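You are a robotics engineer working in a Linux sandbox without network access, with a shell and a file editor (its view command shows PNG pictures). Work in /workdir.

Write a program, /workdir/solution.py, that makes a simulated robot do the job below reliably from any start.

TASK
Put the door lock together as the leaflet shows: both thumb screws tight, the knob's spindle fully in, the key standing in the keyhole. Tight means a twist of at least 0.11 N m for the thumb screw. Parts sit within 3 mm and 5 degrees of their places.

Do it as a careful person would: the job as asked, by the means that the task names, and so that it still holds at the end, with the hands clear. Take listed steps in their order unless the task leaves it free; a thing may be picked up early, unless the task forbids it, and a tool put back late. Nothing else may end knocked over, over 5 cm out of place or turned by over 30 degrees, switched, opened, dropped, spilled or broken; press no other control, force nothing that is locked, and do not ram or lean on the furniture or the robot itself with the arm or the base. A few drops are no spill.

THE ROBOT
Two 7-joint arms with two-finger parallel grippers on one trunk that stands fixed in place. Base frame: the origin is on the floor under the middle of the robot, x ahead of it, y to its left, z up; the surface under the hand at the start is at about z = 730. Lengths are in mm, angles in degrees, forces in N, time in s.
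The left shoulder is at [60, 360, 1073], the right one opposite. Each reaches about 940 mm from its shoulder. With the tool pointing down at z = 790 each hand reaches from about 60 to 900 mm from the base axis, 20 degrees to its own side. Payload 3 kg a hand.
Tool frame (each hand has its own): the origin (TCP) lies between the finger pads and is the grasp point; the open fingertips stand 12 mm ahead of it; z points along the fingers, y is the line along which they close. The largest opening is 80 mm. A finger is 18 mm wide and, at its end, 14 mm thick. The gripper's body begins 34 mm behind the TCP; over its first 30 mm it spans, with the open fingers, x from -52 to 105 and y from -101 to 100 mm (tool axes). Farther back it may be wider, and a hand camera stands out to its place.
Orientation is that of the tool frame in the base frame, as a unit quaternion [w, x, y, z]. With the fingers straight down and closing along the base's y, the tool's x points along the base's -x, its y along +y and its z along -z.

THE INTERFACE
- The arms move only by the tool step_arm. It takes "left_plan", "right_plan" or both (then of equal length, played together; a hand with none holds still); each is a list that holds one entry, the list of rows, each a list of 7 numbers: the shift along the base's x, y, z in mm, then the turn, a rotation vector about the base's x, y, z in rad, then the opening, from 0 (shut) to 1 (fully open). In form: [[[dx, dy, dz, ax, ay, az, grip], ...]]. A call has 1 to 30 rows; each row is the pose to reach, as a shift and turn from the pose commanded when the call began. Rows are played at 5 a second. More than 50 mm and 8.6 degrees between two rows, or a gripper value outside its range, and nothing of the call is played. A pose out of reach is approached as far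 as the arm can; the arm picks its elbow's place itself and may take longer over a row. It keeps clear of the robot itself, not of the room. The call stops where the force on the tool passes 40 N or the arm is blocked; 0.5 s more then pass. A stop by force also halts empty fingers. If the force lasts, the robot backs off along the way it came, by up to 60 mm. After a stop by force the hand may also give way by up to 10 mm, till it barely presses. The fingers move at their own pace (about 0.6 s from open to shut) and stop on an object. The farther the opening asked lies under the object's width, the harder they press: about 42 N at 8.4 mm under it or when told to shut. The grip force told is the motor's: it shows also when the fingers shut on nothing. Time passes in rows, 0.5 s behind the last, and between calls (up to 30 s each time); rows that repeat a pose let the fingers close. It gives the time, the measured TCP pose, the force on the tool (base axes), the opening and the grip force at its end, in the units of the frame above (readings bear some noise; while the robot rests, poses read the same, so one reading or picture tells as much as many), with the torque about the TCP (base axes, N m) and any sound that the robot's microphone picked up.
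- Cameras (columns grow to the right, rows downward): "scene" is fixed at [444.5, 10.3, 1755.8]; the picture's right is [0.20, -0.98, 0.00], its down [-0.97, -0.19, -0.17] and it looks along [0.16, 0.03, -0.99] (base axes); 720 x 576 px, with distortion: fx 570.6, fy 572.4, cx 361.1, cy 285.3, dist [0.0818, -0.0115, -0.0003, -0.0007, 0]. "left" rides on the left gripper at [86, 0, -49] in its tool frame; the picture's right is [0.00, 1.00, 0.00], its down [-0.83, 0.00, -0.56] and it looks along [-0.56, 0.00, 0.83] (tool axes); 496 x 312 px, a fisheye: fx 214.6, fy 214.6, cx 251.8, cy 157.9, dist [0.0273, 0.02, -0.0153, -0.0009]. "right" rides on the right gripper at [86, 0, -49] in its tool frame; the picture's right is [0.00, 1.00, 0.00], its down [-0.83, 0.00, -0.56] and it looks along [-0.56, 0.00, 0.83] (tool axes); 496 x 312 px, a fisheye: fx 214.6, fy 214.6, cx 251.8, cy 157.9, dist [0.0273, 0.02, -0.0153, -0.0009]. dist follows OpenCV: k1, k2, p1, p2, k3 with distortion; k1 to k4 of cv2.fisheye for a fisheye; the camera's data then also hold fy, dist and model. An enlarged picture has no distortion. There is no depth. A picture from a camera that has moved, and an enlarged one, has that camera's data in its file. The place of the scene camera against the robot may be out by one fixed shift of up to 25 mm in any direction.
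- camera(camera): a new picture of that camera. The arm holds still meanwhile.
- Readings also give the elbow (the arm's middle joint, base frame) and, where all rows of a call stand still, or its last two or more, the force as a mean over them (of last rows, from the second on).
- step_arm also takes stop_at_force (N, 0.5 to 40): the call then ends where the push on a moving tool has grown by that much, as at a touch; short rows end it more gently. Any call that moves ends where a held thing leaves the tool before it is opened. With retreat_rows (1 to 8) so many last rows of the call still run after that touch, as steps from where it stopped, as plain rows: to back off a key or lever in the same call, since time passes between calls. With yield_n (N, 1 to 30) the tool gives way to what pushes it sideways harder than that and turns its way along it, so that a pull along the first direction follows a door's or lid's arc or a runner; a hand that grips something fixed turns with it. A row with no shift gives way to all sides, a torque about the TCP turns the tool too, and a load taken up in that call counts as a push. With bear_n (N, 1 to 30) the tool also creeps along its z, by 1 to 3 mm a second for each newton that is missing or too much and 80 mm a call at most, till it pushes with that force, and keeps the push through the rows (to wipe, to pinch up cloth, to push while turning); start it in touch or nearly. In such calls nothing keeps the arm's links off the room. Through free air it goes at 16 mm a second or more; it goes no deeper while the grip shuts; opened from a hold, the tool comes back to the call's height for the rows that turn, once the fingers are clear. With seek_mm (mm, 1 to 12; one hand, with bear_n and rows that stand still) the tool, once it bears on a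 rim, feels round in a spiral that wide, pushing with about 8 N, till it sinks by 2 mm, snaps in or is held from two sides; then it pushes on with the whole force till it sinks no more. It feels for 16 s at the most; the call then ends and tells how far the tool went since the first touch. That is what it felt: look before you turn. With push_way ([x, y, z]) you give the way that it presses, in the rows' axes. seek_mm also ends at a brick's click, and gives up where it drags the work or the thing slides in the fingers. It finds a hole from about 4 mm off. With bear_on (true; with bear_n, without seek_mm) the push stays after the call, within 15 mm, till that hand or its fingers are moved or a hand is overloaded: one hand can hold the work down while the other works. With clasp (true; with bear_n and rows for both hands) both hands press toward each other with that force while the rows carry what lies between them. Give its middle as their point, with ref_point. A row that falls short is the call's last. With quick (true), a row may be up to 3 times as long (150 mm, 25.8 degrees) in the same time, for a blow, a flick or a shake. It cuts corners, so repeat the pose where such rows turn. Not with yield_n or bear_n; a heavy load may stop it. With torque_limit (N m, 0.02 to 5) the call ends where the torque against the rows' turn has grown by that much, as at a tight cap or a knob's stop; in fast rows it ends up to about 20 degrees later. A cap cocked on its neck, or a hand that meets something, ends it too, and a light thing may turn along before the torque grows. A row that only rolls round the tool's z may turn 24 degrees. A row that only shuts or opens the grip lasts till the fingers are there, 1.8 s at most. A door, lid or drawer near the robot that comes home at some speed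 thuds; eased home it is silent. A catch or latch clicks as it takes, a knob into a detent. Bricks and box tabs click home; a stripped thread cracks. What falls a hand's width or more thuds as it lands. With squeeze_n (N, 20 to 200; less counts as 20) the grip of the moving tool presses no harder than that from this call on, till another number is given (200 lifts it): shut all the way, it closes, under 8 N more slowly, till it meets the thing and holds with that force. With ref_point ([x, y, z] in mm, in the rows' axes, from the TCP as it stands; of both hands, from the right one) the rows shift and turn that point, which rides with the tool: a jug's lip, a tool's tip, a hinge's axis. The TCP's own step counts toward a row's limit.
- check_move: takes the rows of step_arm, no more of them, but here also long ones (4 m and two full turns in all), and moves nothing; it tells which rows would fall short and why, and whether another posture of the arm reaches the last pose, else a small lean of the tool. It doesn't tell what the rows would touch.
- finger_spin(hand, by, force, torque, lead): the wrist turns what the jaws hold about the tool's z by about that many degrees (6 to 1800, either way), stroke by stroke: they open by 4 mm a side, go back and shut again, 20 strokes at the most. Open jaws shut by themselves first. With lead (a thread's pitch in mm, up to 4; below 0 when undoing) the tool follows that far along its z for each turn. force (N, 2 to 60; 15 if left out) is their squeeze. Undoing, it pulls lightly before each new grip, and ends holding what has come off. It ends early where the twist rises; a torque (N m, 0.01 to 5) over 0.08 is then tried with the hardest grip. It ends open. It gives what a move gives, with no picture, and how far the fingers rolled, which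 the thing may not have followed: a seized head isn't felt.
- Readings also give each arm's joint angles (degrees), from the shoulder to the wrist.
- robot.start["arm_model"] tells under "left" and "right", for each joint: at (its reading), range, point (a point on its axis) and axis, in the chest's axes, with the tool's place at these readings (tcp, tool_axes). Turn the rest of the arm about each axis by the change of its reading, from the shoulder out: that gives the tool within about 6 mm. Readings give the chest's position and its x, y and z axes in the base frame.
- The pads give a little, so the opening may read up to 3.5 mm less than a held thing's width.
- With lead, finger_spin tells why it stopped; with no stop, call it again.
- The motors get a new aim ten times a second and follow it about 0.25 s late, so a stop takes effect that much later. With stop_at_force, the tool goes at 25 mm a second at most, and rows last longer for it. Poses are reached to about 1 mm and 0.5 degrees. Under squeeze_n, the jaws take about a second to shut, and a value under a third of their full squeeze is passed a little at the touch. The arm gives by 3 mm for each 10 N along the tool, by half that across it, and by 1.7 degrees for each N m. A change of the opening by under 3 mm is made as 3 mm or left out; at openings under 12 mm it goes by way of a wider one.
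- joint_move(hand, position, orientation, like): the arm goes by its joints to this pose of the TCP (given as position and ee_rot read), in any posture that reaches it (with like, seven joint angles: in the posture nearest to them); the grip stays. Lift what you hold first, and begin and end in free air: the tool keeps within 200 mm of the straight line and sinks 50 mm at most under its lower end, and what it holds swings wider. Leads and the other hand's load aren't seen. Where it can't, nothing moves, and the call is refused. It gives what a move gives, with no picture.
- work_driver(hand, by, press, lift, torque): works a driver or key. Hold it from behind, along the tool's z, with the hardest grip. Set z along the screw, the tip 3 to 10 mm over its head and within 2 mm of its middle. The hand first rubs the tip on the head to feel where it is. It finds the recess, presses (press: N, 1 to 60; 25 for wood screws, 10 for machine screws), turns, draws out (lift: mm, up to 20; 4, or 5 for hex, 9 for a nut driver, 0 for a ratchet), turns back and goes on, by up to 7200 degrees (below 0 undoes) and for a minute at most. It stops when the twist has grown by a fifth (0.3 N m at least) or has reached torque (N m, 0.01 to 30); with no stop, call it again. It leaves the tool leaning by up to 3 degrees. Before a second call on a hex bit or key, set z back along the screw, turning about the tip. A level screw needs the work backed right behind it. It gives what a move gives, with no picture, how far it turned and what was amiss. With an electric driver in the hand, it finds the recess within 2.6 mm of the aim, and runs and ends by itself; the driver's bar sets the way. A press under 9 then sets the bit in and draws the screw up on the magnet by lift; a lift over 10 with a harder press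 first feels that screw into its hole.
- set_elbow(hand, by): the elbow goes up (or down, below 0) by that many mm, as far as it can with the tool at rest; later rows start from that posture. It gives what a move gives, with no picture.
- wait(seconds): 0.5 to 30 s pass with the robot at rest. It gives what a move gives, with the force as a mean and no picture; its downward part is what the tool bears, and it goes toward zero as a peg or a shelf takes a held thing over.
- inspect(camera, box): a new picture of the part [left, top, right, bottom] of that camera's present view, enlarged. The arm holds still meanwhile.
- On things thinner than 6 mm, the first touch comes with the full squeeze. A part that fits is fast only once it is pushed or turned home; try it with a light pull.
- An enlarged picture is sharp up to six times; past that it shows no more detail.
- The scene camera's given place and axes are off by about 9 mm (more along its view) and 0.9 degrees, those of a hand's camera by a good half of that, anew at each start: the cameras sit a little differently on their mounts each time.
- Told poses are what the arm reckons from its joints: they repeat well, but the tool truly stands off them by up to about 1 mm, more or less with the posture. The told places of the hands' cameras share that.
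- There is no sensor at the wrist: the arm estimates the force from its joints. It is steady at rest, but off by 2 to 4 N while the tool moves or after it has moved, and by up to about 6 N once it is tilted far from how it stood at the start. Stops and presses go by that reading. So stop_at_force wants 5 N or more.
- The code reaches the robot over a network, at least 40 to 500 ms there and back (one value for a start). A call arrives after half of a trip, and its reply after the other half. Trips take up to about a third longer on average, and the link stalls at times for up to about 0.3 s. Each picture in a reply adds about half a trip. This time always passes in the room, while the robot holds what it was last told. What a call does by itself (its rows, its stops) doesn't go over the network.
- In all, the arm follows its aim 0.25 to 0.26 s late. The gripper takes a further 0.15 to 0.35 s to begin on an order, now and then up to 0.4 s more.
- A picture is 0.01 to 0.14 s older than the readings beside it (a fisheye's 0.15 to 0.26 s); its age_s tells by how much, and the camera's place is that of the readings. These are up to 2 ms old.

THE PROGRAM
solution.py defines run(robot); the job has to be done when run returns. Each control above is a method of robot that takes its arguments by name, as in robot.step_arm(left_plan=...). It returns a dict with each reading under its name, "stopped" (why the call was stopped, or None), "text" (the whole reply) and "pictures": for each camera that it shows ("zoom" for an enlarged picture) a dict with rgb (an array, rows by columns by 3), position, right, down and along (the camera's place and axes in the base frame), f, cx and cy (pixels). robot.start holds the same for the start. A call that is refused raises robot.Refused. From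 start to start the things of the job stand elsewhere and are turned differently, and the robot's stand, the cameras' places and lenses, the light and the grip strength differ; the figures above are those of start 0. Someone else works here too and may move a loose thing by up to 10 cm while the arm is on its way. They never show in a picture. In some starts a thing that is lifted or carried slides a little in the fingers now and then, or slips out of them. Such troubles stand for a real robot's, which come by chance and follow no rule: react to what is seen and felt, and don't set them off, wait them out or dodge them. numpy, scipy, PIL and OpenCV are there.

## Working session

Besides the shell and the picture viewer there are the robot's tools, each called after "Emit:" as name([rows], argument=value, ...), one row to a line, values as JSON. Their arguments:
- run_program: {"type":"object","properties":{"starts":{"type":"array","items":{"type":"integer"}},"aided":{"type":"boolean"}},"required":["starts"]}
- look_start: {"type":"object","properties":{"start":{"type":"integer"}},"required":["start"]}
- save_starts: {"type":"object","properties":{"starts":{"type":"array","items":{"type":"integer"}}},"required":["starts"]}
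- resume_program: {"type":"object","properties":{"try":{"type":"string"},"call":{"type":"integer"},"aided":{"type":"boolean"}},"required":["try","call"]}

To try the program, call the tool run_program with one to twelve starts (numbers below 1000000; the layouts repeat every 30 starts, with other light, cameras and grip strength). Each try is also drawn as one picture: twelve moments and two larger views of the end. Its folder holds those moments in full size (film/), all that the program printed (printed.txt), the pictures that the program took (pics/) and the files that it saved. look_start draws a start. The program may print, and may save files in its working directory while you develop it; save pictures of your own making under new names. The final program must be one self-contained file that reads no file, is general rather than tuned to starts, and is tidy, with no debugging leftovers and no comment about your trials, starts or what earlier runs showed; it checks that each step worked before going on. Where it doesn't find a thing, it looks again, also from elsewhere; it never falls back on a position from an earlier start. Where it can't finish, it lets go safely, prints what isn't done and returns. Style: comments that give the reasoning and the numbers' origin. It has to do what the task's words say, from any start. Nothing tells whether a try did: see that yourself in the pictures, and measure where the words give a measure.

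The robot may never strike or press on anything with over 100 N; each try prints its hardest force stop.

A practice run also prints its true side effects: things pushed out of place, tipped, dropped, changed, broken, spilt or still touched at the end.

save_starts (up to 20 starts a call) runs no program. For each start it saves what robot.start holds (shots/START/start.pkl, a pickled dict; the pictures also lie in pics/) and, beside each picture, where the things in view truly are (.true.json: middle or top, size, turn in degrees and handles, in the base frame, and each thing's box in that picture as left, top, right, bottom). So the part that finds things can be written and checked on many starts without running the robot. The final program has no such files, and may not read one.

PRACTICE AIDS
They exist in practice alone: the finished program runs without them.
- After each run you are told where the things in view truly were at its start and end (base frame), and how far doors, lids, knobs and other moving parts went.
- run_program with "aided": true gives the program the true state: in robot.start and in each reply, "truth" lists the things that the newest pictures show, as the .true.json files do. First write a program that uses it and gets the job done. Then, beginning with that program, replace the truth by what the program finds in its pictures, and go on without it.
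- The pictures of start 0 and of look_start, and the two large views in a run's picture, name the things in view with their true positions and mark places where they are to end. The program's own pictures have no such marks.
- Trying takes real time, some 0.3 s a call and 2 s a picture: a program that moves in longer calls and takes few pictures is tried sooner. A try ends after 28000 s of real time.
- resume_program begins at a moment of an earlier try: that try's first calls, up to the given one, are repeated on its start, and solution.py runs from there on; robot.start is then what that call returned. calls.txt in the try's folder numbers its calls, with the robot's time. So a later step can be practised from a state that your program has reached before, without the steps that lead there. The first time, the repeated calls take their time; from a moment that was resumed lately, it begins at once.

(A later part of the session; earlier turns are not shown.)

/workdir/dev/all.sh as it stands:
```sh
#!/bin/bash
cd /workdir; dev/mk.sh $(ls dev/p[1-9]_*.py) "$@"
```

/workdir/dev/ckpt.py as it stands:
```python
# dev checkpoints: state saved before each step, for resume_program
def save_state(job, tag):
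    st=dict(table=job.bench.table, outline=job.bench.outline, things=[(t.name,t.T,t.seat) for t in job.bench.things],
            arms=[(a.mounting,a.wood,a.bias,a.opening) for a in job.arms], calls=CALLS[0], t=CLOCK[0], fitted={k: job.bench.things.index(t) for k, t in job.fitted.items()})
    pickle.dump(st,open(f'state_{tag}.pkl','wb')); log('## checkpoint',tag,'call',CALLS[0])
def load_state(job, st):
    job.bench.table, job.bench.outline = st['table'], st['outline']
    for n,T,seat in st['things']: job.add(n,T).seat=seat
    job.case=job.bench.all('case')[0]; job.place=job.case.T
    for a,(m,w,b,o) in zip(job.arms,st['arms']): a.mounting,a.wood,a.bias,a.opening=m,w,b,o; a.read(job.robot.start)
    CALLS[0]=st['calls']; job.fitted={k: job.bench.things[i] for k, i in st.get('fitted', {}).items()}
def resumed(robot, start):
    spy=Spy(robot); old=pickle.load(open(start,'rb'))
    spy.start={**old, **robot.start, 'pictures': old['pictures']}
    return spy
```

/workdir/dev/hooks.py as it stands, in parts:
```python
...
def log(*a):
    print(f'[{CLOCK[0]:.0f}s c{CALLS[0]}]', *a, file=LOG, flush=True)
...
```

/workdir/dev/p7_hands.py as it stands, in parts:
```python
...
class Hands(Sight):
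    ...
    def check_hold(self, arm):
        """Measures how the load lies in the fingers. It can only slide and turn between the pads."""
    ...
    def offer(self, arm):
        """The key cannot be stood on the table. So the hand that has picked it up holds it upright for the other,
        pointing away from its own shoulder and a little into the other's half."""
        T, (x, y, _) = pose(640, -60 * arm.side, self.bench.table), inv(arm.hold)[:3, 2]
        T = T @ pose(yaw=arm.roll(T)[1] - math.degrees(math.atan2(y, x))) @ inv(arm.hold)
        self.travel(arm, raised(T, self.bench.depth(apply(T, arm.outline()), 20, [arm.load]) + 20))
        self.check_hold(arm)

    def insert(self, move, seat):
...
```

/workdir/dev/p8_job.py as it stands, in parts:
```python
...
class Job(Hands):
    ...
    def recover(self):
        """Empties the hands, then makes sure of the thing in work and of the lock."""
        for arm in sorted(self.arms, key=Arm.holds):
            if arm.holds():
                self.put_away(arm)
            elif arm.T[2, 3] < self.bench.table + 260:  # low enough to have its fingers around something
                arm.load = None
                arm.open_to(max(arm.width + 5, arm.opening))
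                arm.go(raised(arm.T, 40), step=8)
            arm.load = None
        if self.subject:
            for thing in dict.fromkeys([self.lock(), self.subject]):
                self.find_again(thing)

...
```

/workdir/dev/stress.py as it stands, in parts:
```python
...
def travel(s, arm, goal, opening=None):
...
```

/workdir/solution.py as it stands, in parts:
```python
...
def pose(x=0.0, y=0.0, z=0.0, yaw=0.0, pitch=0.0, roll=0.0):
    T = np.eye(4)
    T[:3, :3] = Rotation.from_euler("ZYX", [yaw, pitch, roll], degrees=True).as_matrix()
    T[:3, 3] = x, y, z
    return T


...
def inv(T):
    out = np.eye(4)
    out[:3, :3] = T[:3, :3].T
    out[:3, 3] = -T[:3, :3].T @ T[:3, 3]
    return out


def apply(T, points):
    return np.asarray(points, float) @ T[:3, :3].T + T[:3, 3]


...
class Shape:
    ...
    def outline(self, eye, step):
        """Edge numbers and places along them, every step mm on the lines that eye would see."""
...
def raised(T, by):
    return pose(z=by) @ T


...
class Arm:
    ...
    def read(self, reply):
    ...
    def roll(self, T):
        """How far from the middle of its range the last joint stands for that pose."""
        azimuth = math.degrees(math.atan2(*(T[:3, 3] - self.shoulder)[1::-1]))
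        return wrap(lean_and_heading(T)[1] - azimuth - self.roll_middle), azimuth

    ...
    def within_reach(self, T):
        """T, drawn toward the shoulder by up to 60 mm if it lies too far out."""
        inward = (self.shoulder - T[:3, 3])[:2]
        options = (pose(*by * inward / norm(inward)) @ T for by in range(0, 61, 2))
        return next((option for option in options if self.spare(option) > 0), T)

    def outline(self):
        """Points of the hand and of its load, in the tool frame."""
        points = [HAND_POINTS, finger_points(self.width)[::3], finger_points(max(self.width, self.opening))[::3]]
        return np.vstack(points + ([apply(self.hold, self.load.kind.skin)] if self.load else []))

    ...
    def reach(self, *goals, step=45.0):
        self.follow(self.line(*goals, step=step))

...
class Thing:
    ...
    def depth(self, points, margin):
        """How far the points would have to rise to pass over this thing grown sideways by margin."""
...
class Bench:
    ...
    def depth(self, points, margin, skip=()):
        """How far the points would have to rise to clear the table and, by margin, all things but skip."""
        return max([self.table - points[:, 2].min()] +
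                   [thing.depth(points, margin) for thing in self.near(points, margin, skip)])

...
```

```bash
cd /workdir; cat runs/037_*/log.txt | cut -c1-230
```

```text
[14s c5] giver left 60 from 84 gap 0.5 [-38.3, 98.5, 64.0, 114.0, -60.8, -28.4, -44.8] spare 140
[21s c8]    taker 90 gap 0.6 [23.0, 31.9, 10.5, 94.4, -7.0, 54.4, 5.7]
[32s c13]    taker -90 gap 0.9 [3.1, 36.9, 34.8, 93.4, -24.0, 57.5, -164.5]
[44s c17] unwind left 240
[48s c18] unwound 23
[64s c22] giver left 90 from 126 gap 0.7 [-40.4, 80.3, 70.0, 108.2, 42.9, 32.2, -134.3] spare 142
[71s c25]    taker 90 gap 0.9 [0.6, 37.8, 38.0, 93.4, -26.3, 58.1, 46.8]
[82s c30]    taker -90 gap 0.5 [-15.5, 52.3, 62.8, 91.4, -49.2, 67.7, -121.9]
[90s c33] unwind right 253
[95s c34] unwound 6
[99s c35] unwind left 271
[104s c36] unwound 15
[114s c39] giver left 90 from 9 gap 0.4 [-16.6, 50.7, 37.7, 104.2, 83.0, 61.0, -149.0] spare 142
[121s c42]    taker 90 gap 0.8 [20.3, 32.3, 13.7, 94.2, -8.9, 54.9, 37.2]
[132s c47]    taker -90 gap 0.8 [1.7, 37.3, 36.6, 93.6, -25.7, 57.6, -132.9]
[143s c51] unwind left 63
[145s c52] unwound 7
[162s c56] giver left 75 from 147 gap 0.5 [-46.6, 98.6, 80.7, 116.9, 39.1, 5.7, -141.3] spare 155
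[169s c59]    taker 90 gap 0.4 [-1.5, 39.0, 40.8, 93.2, -28.8, 58.7, 33.4]
[180s c64]    taker -90 gap 1.0 [-16.7, 54.6, 65.7, 91.2, -52.7, 69.7, -135.6]
[187s c67] unwind right 252
[192s c68] unwound 22
[196s c69] unwind left 270
[201s c70] unwound 6
[214s c74] giver left 105 from 62 gap 0.6 [-35.1, 80.2, 65.9, 96.1, 28.9, 52.5, -121.8] spare 127
[221s c77]    taker 90 gap 1.0 [25.1, 31.9, 8.0, 94.0, -5.2, 54.7, 49.8]
[232s c82]    taker -90 gap 0.6 [5.8, 35.6, 31.3, 93.9, -21.5, 56.4, -120.9]
[243s c86] unwind left 134
[246s c87] unwound 2
[255s c90] giver right 60 from 25 gap 0.5 [-38.1, 98.2, 63.9, 114.1, -60.1, -28.7, -45.2] spare 140
[264s c93]    taker 90 gap 0.9 [21.7, 32.2, 12.1, 94.0, -8.1, 54.8, -173.2]
[275s c98]    taker -90 gap 0.8 [41.2, 31.8, -11.0, 94.6, 6.9, 54.3, -2.0]
[284s c102] unwind right 240
[290s c103] unwound 33
[299s c106] giver right 90 from 32 gap 0.4 [-16.7, 50.7, 37.9, 104.2, 82.8, 60.8, -148.9] spare 142
[306s c109]    taker 90 gap 0.8 [46.0, 32.5, -16.8, 94.5, 11.1, 54.4, -154.6]
[317s c114]    taker -90 gap 0.9 [65.8, 39.5, -41.7, 93.2, 29.7, 59.0, 15.1]
[324s c117] unwind left 109
[326s c118] unwound 16
[330s c119] unwind right 64
[332s c120] unwound 16
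[345s c124] giver right 90 from 112 gap 0.7 [-29.9, 62.3, 55.1, 105.0, 68.1, 47.8, -145.6] spare 142
[353s c127]    taker 90 gap 0.6 [27.9, 31.3, 4.6, 94.8, -2.8, 53.8, -146.6]
[364s c132]    taker -90 gap 0.8 [47.4, 32.7, -18.4, 94.3, 11.8, 54.7, 25.0]
[371s c135] unwind left 72
[372s c136] unwound 14
[376s c137] unwind right 106
[379s c138] unwound 15
[394s c142] giver right 75 from 137 gap 0.6 [-32.0, 60.5, 58.2, 111.2, 92.7, 39.1, -165.2] spare 155
[402s c145]    taker 90 gap 0.5 [27.4, 31.6, 5.2, 94.3, -3.4, 54.4, -161.1]
[413s c150]    taker -90 gap 0.2 [45.8, 32.5, -16.5, 94.4, 10.7, 54.7, 10.6]
[420s c153] unwind left 69
[421s c154] unwound 14
[425s c155] unwind right 133
[427s c156] unwound 20
[437s c159] giver right 105 from 26 gap 0.8 [-25.3, 65.4, 51.0, 94.2, 51.4, 62.2, -132.7] spare 127
[444s c162]    taker 90 gap 0.7 [25.2, 31.8, 7.7, 94.1, -4.5, 54.6, -130.9]
[455s c167]    taker -90 gap 0.8 [45.1, 32.4, -15.8, 94.3, 10.4, 54.6, 40.6]
[462s c170] unwind left 70
[463s c171] unwound 14
[468s c172] unwind right 87
[470s c173] unwound 15
[14s c5] giver left 60 from 76 gap 1.0 [-38.5, 98.6, 64.4, 115.0, -58.2, -28.6, -47.6] spare 140
[22s c8]    taker 90 gap 0.4 [22.5, 32.0, 11.0, 94.2, -6.9, 54.7, 6.3]
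[34s c13]    taker -90 gap 0.9 [2.9, 37.0, 35.1, 93.4, -24.5, 57.6, -164.0]
[45s c17] unwind left 240
[50s c18] unwound 3
[66s c22] giver left 90 from 143 gap 1.0 [-46.3, 98.7, 77.1, 110.8, 6.3, 24.7, -111.0] spare 142
[74s c25]    taker 90 gap 0.7 [0.5, 37.9, 38.0, 93.5, -26.1, 57.8, 47.0]
[86s c30]    taker -90 gap 0.5 [-15.9, 53.3, 64.0, 91.1, -50.7, 68.9, -121.3]
[93s c33] unwind right 252
[98s c34] unwound 23
[102s c35] unwind left 272
[107s c36] unwound 15
[122s c40] giver left 90 from -121 gap 0.9 [-22.7, 54.9, 45.7, 104.5, 77.4, 55.0, -148.2] spare 142
[129s c43]    taker 90 gap 0.4 [25.8, 31.7, 7.2, 94.4, -4.7, 54.4, 34.7]
[141s c48]    taker -90 gap 0.7 [6.0, 35.7, 31.1, 93.7, -21.1, 56.5, -135.9]
[152s c52] unwind left 81
[154s c53] unwound 15
[169s c57] giver left 75 from -116 gap 0.6 [-31.2, 59.2, 57.2, 111.3, 93.5, 39.8, -165.2] spare 155
[176s c60]    taker 90 gap 0.8 [4.6, 36.1, 32.8, 93.6, -22.6, 57.0, 30.1]
[188s c65]    taker -90 gap 0.7 [-13.5, 49.8, 59.5, 91.4, -45.9, 66.4, -138.1]
[196s c68] unwind right 261
[201s c69] unwound 7
[205s c70] unwind left 129
[207s c71] unwound 15
[222s c75] giver left 105 from 71 gap 0.8 [-32.6, 75.5, 62.1, 95.4, 35.7, 55.1, -125.1] spare 127
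[229s c78]    taker 90 gap 0.4 [20.2, 32.3, 13.7, 94.0, -8.8, 54.9, 51.9]
[241s c83]    taker -90 gap 0.9 [0.6, 37.9, 38.1, 93.3, -26.5, 58.2, -117.8]
[248s c86] unwind right 61
[250s c87] unwound 14
[255s c88] unwind left 121
[257s c89] unwound 15
[271s c93] giver right 60 from 93 gap 0.6 [-38.1, 98.7, 64.0, 114.0, -60.1, -28.9, -45.7] spare 140
[280s c96]    taker 90 gap 1.0 [15.7, 33.1, 19.2, 93.8, -12.7, 55.5, -170.9]
[292s c101]    taker -90 gap 0.5 [34.4, 31.5, -3.2, 94.4, 2.4, 54.3, 0.5]
[302s c105] unwind right 240
[308s c106] unwound 33
[318s c109] giver right 90 from 64 gap 0.6 [-9.4, 47.3, 28.9, 103.9, 88.3, 66.7, -149.3] spare 142
[326s c112]    taker 90 gap 0.3 [39.3, 31.7, -8.9, 94.5, 5.9, 54.2, -151.9]
[338s c117]    taker -90 gap 0.6 [59.2, 36.2, -33.1, 93.5, 22.6, 57.2, 18.8]
[345s c120] unwind left 97
[347s c121] unwound 15
[364s c126] giver right 90 from 102 gap 0.7 [-37.7, 74.5, 66.3, 106.9, 51.7, 36.5, -138.9] spare 142
[372s c129]    taker 90 gap 0.7 [15.9, 32.8, 18.9, 94.3, -12.5, 54.9, -140.7]
[384s c134]    taker -90 gap 0.6 [33.5, 31.4, -2.0, 94.6, 0.9, 53.8, 31.3]
[395s c138] unwind right 140
[398s c139] unwound 21
[407s c142] giver right 75 from 46 gap 0.7 [-44.3, 89.3, 77.9, 113.7, 60.8, 12.6, -156.1] spare 155
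[415s c145]    taker 90 gap 0.5 [40.1, 31.8, -9.7, 94.3, 6.0, 54.4, -166.7]
[427s c150]    taker -90 gap 0.5 [59.7, 36.4, -33.7, 93.6, 23.3, 57.1, 3.3]
[434s c153] unwind left 96
[437s c154] unwound 16
[441s c155] unwind right 271
[446s c156] unwound 0
[459s c160] giver right 105 from 126 gap 0.4 [-11.7, 55.4, 32.3, 92.3, 67.9, 74.0, -138.1] spare 127
[466s c163]    taker 90 gap 0.7 [15.4, 33.1, 19.6, 94.0, -13.0, 55.2, -125.4]
[478s c168]    taker -90 gap 1.1 [33.1, 31.6, -1.5, 94.1, 1.1, 54.6, 46.0]
```

```bash
cd /workdir && python - <<'E'
def sub(f,a,b):
    s=open(f).read(); assert s.count(a)==1,(f,a,s.count(a)); open(f,'w').write(s.replace(a,b))
sub('dev/p7_hands.py','''        """The key cannot be stood on the table. So the hand that has picked it up holds it upright for the other,
        pointing away from its own shoulder and a little into the other's half."""
        T, (x, y, _) = pose(640, -60 * arm.side, self.bench.table), inv(arm.hold)[:3, 2]
        T = T @ pose(yaw=arm.roll(T)[1] - math.degrees(math.atan2(y, x))) @ inv(arm.hold)
        self.travel(arm, raised(T, self.bench.depth(apply(T, arm.outline()), 20, [arm.load]) + 20))
        self.check_hold(arm)
''','''        """The key cannot be stood on the table. So the hand that has picked it up holds it upright for the other.
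        It points across, since a level hand that points ahead has its wrist's joints at their ends; and it stays
        230 mm up, where the wrist (which may hang 145 mm under the tool's axis) clears the tallest part."""
        x, y, _ = inv(arm.hold)[:3, 2]
        goal = pose(640, 0, self.bench.table + 230, -100 * arm.side - math.degrees(math.atan2(y, x))) @ inv(arm.hold)
        arm.reach(arm.within_reach(raised(arm.T, goal[2, 3] - arm.T[2, 3])), goal, step=30)
        self.check_hold(arm)
''')
sub('dev/p8_job.py','self.bench.table + 260:','self.bench.table + 330:')
E
dev/all.sh dev/hooks.py dev/ckpt.py dev/stress.py && python -c "import ast;ast.parse(open('solution.py').read())"
```

```text
(no output)
```

Emit:
run_program(starts=[121,123,127,132], aided=true)

```text
start 121: the program ran to its end; ended at 285 s after 199 calls; force stops 0; side effects: none; picture: runs/038_start121/film.png
truly, at the start (base frame, mm): lock case middle [693.0, 50.0, 742.0], turned 123.0 degrees; dead bolt middle [599.0, 369.0, 737.0], turned -68.0 degrees; latch bolt middle [689.0, 338.0, 737.0], turned 98.0 degrees; square-holed follower middle [686.0, -128.0, 739.0], turned -162.0 degrees; latch spring middle [611.0, 224.0, 737.0], turned -9.0 degrees; lock lever middle [781.0, 335.0, 751.0], turned 0.0 degrees; lock lever middle [781.0, 280.0, 751.0], turned 0.0 degrees; lock lever middle [781.0, 225.0, 751.0], turned 0.0 degrees; lock cover middle [815.0, -306.0, 746.0], turned -88.0 degrees; door knob middle [567.0, -212.0, 767.0], turned 50.0 degrees; iron key middle [675.0, -304.0, 774.0], turned -108.0 degrees; thumb screw middle [703.0, -219.0, 767.0], turned -108.0 degrees; thumb screw middle [689.0, -262.0, 767.0], turned -108.0 degrees; screw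 holder middle [680.0, -290.0, 748.0], turned -108.0 degrees; cover holder middle [811.0, -187.0, 739.0], turned -93.0 degrees; lever holder middle [785.0, 280.0, 740.0], turned -90.0 degrees
truly, at the end (base frame, mm): lock case middle [672.0, 45.0, 742.0], turned -90.0 degrees; dead bolt middle [657.0, 17.0, 740.0], turned -90.0 degrees; latch bolt middle [689.0, 338.0, 737.0], turned 98.0 degrees; square-holed follower middle [686.0, -128.0, 739.0], turned -162.0 degrees; latch spring middle [611.0, 224.0, 737.0], turned -9.0 degrees; lock lever middle [674.0, 82.0, 740.0], turned -78.0 degrees; lock lever middle [781.0, 280.0, 751.0], turned 0.0 degrees; lock lever middle [782.0, 225.0, 751.0], turned 0.0 degrees; lock cover middle [815.0, -306.0, 746.0], turned -88.0 degrees; door knob middle [567.0, -212.0, 767.0], turned 50.0 degrees; iron key middle [675.0, -304.0, 774.0], turned -108.0 degrees; thumb screw middle [703.0, -219.0, 767.0], turned -108.0 degrees; thumb screw middle [689.0, -262.0, 767.0], turned -108.0 degrees; screw holder middle [680.0, -290.0, 748.0], turned -108.0 degrees
Trying again: injected drop.
Stopped, because no hand can bring the lever to its place. Not done: lever, lever, lever, latch bolt, follower, spring, cover, thumb screw, thumb screw, knob, key.

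start 123: the program ran to its end; ended at 532 s after 316 calls; force stops 0; side effects: none; picture: runs/038_start123/film.png
truly, at the start (base frame, mm): lock case middle [728.0, 76.0, 742.0], turned -2.0 degrees; dead bolt middle [644.0, 469.0, 737.0], turned -39.0 degrees; latch bolt middle [603.0, 21.0, 737.0], turned 84.0 degrees; square-holed follower middle [648.0, 335.0, 739.0], turned 119.0 degrees; latch spring middle [568.0, 269.0, 737.0], turned 79.0 degrees; lock lever middle [781.0, 307.0, 751.0], turned -13.0 degrees; lock lever middle [769.0, 253.0, 751.0], turned -13.0 degrees; lock lever middle [757.0, 200.0, 751.0], turned -13.0 degrees; lock cover middle [763.0, -267.0, 737.0], turned -4.0 degrees; door knob middle [685.0, -395.0, 767.0], turned 60.0 degrees; iron key middle [626.0, -227.0, 774.0], turned -82.0 degrees; thumb screw middle [614.0, -138.0, 767.0], turned -82.0 degrees; thumb screw middle [620.0, -182.0, 767.0], turned -82.0 degrees; lever holder middle [772.0, 253.0, 740.0], turned -103.0 degrees; screw holder middle [624.0, -212.0, 748.0], turned -82.0 degrees; cover holder middle [791.0, -138.0, 739.0], turned -107.0 degrees
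truly, at the end (base frame, mm): lock case middle [708.0, 1.0, 742.0], turned -120.0 degrees; dead bolt middle [680.0, -16.0, 740.0], turned -120.0 degrees; latch bolt middle [603.0, 21.0, 737.0], turned 84.0 degrees; square-holed follower middle [648.0, 335.0, 739.0], turned 119.0 degrees; latch spring middle [568.0, 269.0, 737.0], turned 79.0 degrees; lock lever middle [727.0, 120.0, 731.0], turned -73.0 degrees; lock lever middle [692.0, 0.0, 737.0], turned -121.0 degrees; lock lever middle [727.0, 108.0, 734.0], turned -31.0 degrees; lock cover middle [763.0, -267.0, 737.0], turned -4.0 degrees; door knob middle [685.0, -395.0, 767.0], turned 60.0 degrees; iron key middle [626.0, -227.0, 774.0], turned -82.0 degrees; thumb screw middle [614.0, -138.0, 767.0], turned -82.0 degrees; thumb screw middle [620.0, -182.0, 767.0], turned -82.0 degrees; screw holder middle [624.0, -212.0, 748.0], turned -82.0 degrees
Trying again: injected drop.
Trying again: injected drop.
Trying again: injected drop.
Stopped, because no hand can bring the lever to its place. Not done: lever, lever, latch bolt, follower, spring, cover, thumb screw, thumb screw, knob, key.

start 127: the program ran to its end; ended at 450 s after 254 calls; force stops 0; side effects: none; picture: runs/038_start127/film.png
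truly, at the start (base frame, mm): lock case middle [649.0, -1.0, 742.0], turned 87.0 degrees; dead bolt middle [703.0, 180.0, 737.0], turned 74.0 degrees; latch bolt middle [657.0, 400.0, 737.0], turned -129.0 degrees; square-holed follower middle [599.0, 162.0, 739.0], turned -66.0 degrees; latch spring middle [808.0, 20.0, 737.0], turned 2.0 degrees; lock lever middle [803.0, 359.0, 751.0], turned -2.0 degrees; lock lever middle [801.0, 304.0, 751.0], turned -2.0 degrees; lock lever middle [798.0, 249.0, 751.0], turned -2.0 degrees; lock cover middle [792.0, -241.0, 751.0], turned -106.0 degrees; door knob middle [574.0, -297.0, 767.0], turned 89.0 degrees; iron key middle [665.0, -302.0, 774.0], turned -87.0 degrees; thumb screw middle [661.0, -212.0, 767.0], turned -87.0 degrees; thumb screw middle [663.0, -257.0, 767.0], turned -87.0 degrees; screw holder middle [664.0, -287.0, 748.0], turned -87.0 degrees; cover holder middle [794.0, -167.0, 739.0], turned -109.0 degrees; lever holder middle [804.0, 304.0, 740.0], turned -92.0 degrees
truly, at the end (base frame, mm): lock case middle [649.0, -1.0, 742.0], turned 87.0 degrees; dead bolt middle [666.0, 27.0, 740.0], turned 86.0 degrees; latch bolt middle [618.0, 17.0, 740.0], turned 86.0 degrees; square-holed follower middle [624.0, 115.0, 736.0], turned -86.0 degrees; latch spring middle [808.0, 20.0, 737.0], turned 2.0 degrees; lock lever middle [663.0, 7.0, 737.0], turned 86.0 degrees; lock lever middle [662.0, 7.0, 740.0], turned 86.0 degrees; lock lever middle [663.0, 7.0, 743.0], turned 87.0 degrees; lock cover middle [792.0, -241.0, 751.0], turned -106.0 degrees; door knob middle [574.0, -297.0, 767.0], turned 89.0 degrees; iron key middle [665.0, -302.0, 774.0], turned -87.0 degrees; thumb screw middle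 [661.0, -212.0, 767.0], turned -87.0 degrees; thumb screw middle [663.0, -257.0, 767.0], turned -87.0 degrees; screw holder middle [664.0, -287.0, 748.0], turned -87.0 degrees
Trying again: injected drop.
Stopped, because no hand can bring the follower to its place. Not done: follower, spring, cover, thumb screw, thumb screw, knob, key.

start 132: the program ran to its end; ended at 540 s after 304 calls; force stops 0; side effects: none; picture: runs/038_start132/film.png
truly, at the start (base frame, mm): lock case middle [707.0, -71.0, 742.0], turned 167.0 degrees; dead bolt middle [585.0, 245.0, 737.0], turned -136.0 degrees; latch bolt middle [674.0, 241.0, 737.0], turned -89.0 degrees; square-holed follower middle [734.0, 37.0, 739.0], turned 64.0 degrees; latch spring middle [577.0, -35.0, 737.0], turned -87.0 degrees; lock lever middle [768.0, 331.0, 751.0], turned -2.0 degrees; lock lever middle [766.0, 276.0, 751.0], turned -2.0 degrees; lock lever middle [764.0, 221.0, 751.0], turned -2.0 degrees; lock cover middle [795.0, -350.0, 747.0], turned 88.0 degrees; door knob middle [573.0, -266.0, 767.0], turned 82.0 degrees; iron key middle [600.0, -340.0, 774.0], turned -108.0 degrees; thumb screw middle [628.0, -254.0, 767.0], turned -108.0 degrees; thumb screw middle [614.0, -297.0, 767.0], turned -108.0 degrees; screw holder middle [605.0, -325.0, 748.0], turned -108.0 degrees; lever holder middle [770.0, 276.0, 740.0], turned -92.0 degrees; cover holder middle [745.0, -244.0, 739.0], turned -71.0 degrees
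truly, at the end (base frame, mm): lock case middle [648.0, 14.0, 742.0], turned 119.0 degrees; dead bolt middle [647.0, 46.0, 740.0], turned 119.0 degrees; latch bolt middle [674.0, 241.0, 737.0], turned -89.0 degrees; square-holed follower middle [734.0, 37.0, 739.0], turned 64.0 degrees; latch spring middle [577.0, -35.0, 737.0], turned -87.0 degrees; lock lever middle [655.0, 27.0, 737.0], turned 120.0 degrees; lock lever middle [750.0, 244.0, 743.0], turned 12.0 degrees; lock lever middle [655.0, 27.0, 740.0], turned 119.0 degrees; lock cover middle [795.0, -350.0, 747.0], turned 88.0 degrees; door knob middle [573.0, -266.0, 767.0], turned 82.0 degrees; iron key middle [600.0, -340.0, 774.0], turned -108.0 degrees; thumb screw middle [628.0, -254.0, 767.0], turned -108.0 degrees; thumb screw middle [614.0, -297.0, 767.0], turned -108.0 degrees; screw holder middle [605.0, -325.0, 748.0], turned -108.0 degrees
Trying again: injected drop.
Trying again: injected drop.
Stopped, because no hand can bring the lever to its place. Not done: lever, latch bolt, follower, spring, cover, thumb screw, thumb screw, knob, key.
```

```bash
cd /workdir; cat > dev/brief.sh <<'E'
#!/bin/bash
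# short story of a run: drops, troubles, finds
grep -v '  fit' $1/log.txt | grep -E 'DROP|TROUBLE|STUCK|found again|truth|checkpoint|set_down|offered|heard' | grep -v -E 'found again (case|cover) .*tilt 0$' | awk '/truth/{if(prev~/found again/)printf "%s", "  <" $0; next} {printf "\n%s", $0; prev=$0}' | sed -E 's/<\[[0-9]+s c[0-9]+\] +/</g; s/  +/ /g; s/\.[0-9]+//g' | cut -c1-${2:-150}
E
chmod +x dev/brief.sh; for d in runs/038_*; do echo; echo "=== $d"; dev/brief.sh $d; done
```

```text
=== runs/038_start121

[149s c90] set_down case [672. 45. 730.] tilt 0
[165s c104] ## checkpoint 0 call 104
[201s c157] ## checkpoint 1 call 157
[221s c169] DROP lever [665. 50. 776.] share 0
[224s c171] TROUBLE injected drop
[269s c198] found again lever [675 81 740] tilt 20 <truth [674, 82, 740] tilt 19 off 1
[269s c198] STUCK no hand can bring the lever to its place

=== runs/038_start123

[149s c83] set_down case [708. 0. 730.] tilt 0
[153s c85] DROP case [727. 76. 761.] share 0
[155s c87] TROUBLE injected drop
[223s c132] set_down case [708. 0. 730.] tilt 0
[240s c145] ## checkpoint 0 call 145
[278s c187] ## checkpoint 1 call 187
[300s c199] DROP lever [713. 84. 772.] share 0
[303s c201] TROUBLE injected drop
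[353s c228] found again lever [726 119 731] tilt 1 <truth [727, 120, 731] tilt 0 off 0
[401s c264] ## checkpoint 2 call 264
[424s c276] DROP lever [713. 76. 775.] share 0
[427s c278] TROUBLE injected drop
[516s c315] found again lever [726 107 735] tilt 2 <truth [727, 108, 734] tilt 0 off 1
[516s c315] STUCK no hand can bring the lever to its place

=== runs/038_start127

[134s c71] ## checkpoint 0 call 71
[166s c94] ## checkpoint 1 call 94
[197s c120] ## checkpoint 2 call 120
[230s c147] ## checkpoint 3 call 147
[262s c170] ## checkpoint 4 call 170
[301s c195] ## checkpoint 5 call 195
[327s c209] DROP follower [608. 101. 777.] share 0
[330s c211] TROUBLE injected drop
[438s c253] found again follower [623 114 735] tilt 90 <truth [624, 115, 736] tilt 90 off 1
[438s c253] STUCK no hand can bring the follower to its place

=== runs/038_start132

[160s c87] set_down case [648. 15. 730.] tilt 0
[175s c100] ## checkpoint 0 call 100
[215s c140] ## checkpoint 1 call 140
[256s c168] ## checkpoint 2 call 168
[276s c180] DROP lever [740. 227. 773.] share 0
[279s c182] TROUBLE injected drop
[332s c209] found again lever [748 246 743] tilt 0 <truth [750, 244, 743] tilt 0 off 2
[363s c221] DROP lever [729. 165. 763.] share 0
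[365s c223] TROUBLE injected drop
[417s c250] found again lever [737 162 731] tilt 179 <truth [738, 160, 731] tilt 180 off 2
[443s c259] set_down lever [608. 465. 737.] tilt 99
[487s c275] found again lever [631 427 731] tilt 1 <truth [632, 426, 731] tilt 0 off 2
[534s c303] ## checkpoint 3 call 303
[534s c303] STUCK no hand can bring the lever to its place
```

```bash
cd /workdir && cat dev/montage.py; for n in 121 123 127 132; do ls runs/038_start$n/fits | tail -1; done; python dev/montage.py out/m.png 4 0.62 $(for n in 121 123 127; do ls runs/038_start$n/fits/* | sort -V | tail -4 | head -3; done) $(grep -B40 'found again lever \[748' runs/038_start132/log.txt | grep -o 'fit [0-9]*' | tail -3 | awk '{printf "runs/038_start132/fits/%03d.jpg ", $2}')
```

```text
import sys,cv2,numpy as np
def montage(ims,cols,scale=1.0):
    ims=[cv2.resize(i,None,fx=scale,fy=scale,interpolation=cv2.INTER_AREA if scale<1 else cv2.INTER_CUBIC) for i in ims]
    h=max(i.shape[0] for i in ims);w=max(i.shape[1] for i in ims)
    rows=(len(ims)+cols-1)//cols
    out=np.zeros((rows*h,cols*w,3),np.uint8)
    for k,i in enumerate(ims):
        out[k//cols*h:k//cols*h+i.shape[0],k%cols*w:k%cols*w+i.shape[1]]=i
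    return out
if __name__=='__main__':
    o,cols,sc=sys.argv[1],int(sys.argv[2]),float(sys.argv[3])
    cv2.imwrite(o,montage([cv2.imread(f) for f in sys.argv[4:]],cols,sc))
238.jpg
350.jpg
478.jpg
363.jpg
```

View /workdir/out/m.png

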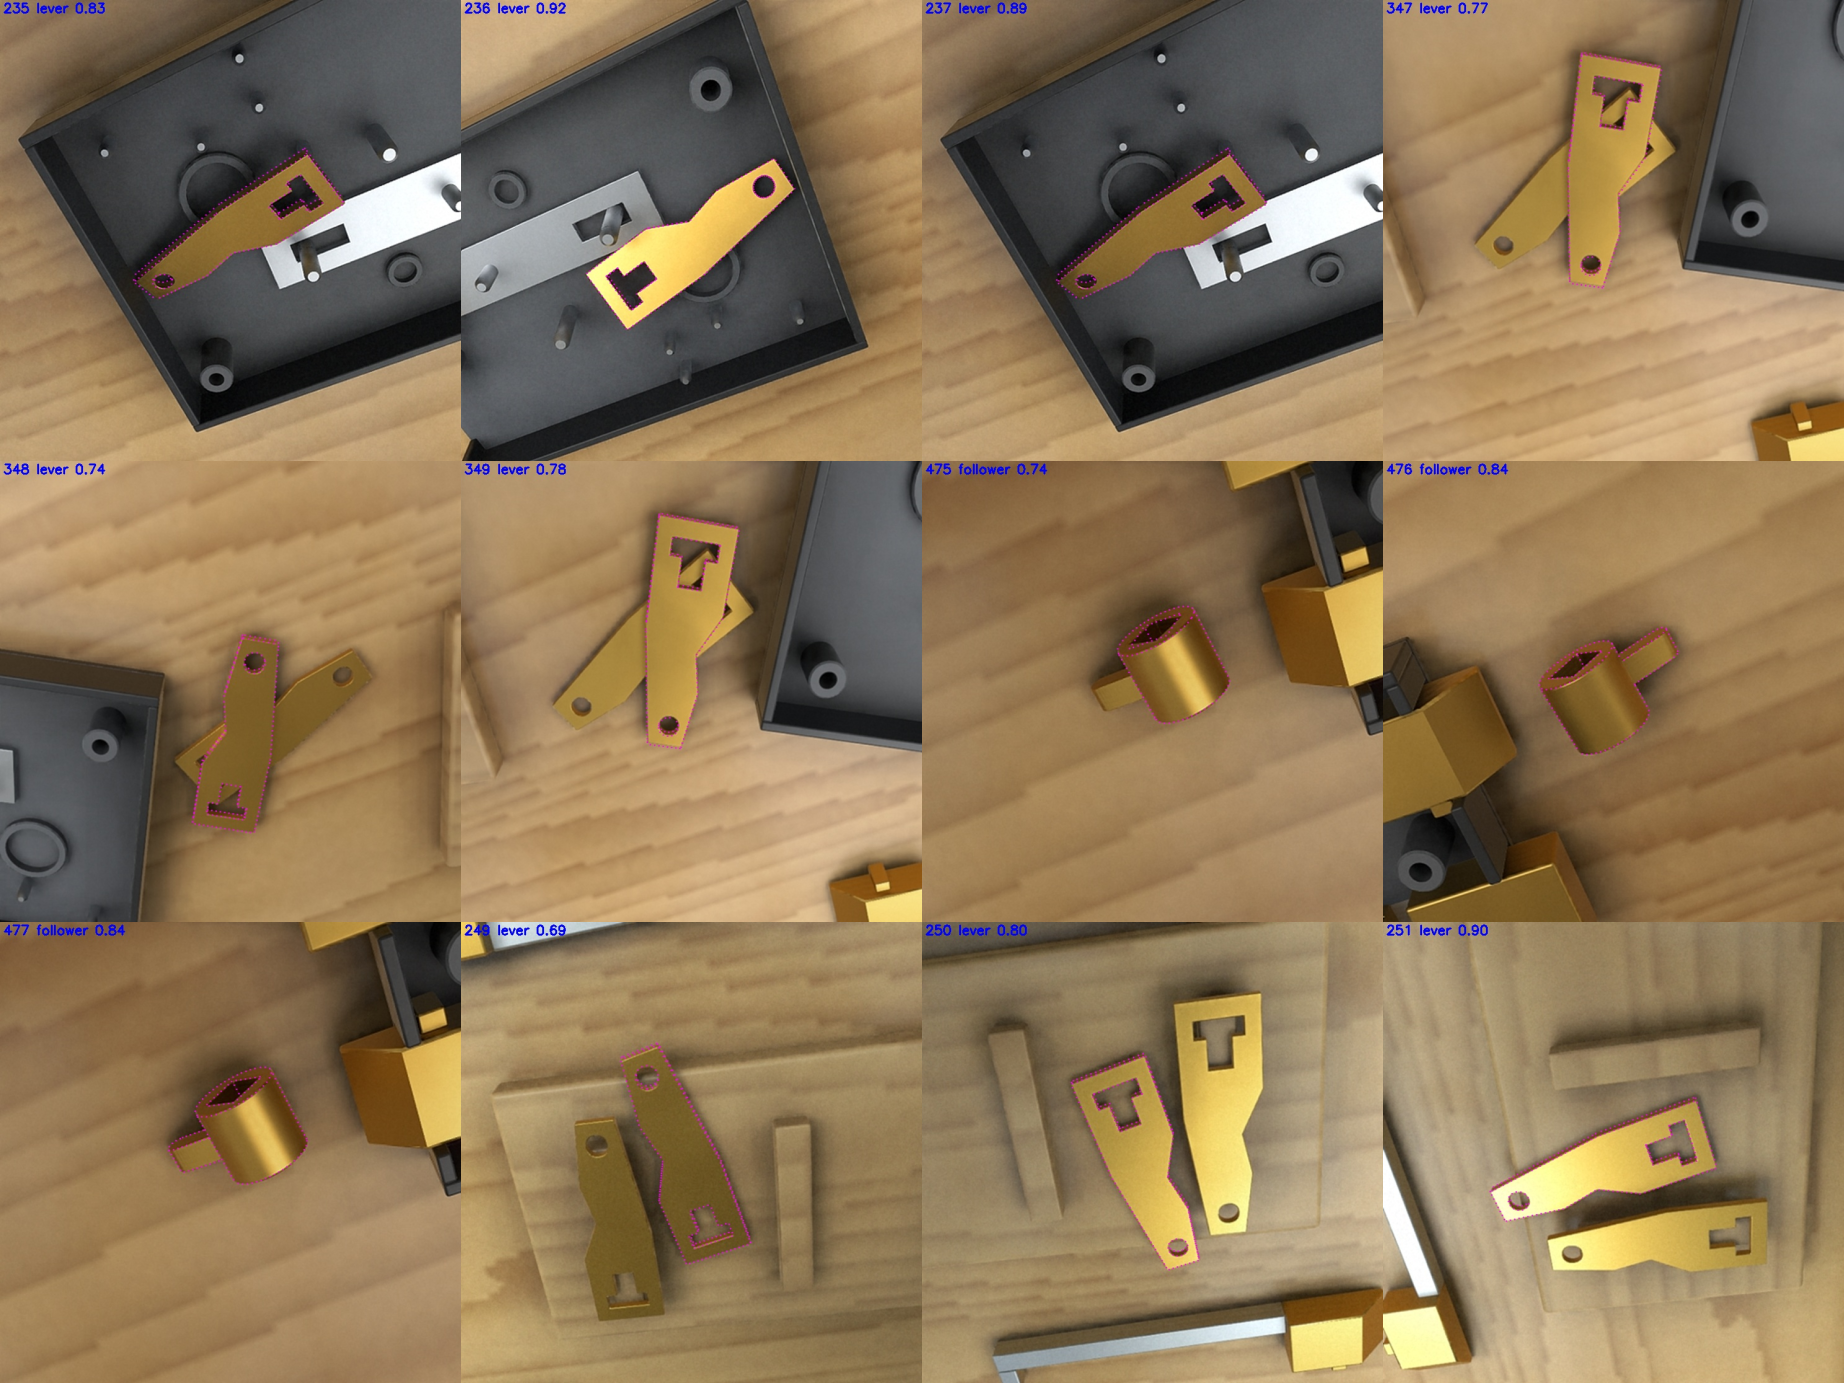

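```bash
cd /workdir && wc -l dev/p*.py
```

```text
   234 dev/p1_geom.py
   389 dev/p2_view.py
    84 dev/p3_models.py
   235 dev/p4_arm.py
   375 dev/p5_plan.py
   436 dev/p6_find.py
   175 dev/p7_hands.py
   282 dev/p8_job.py
  2210 total
```

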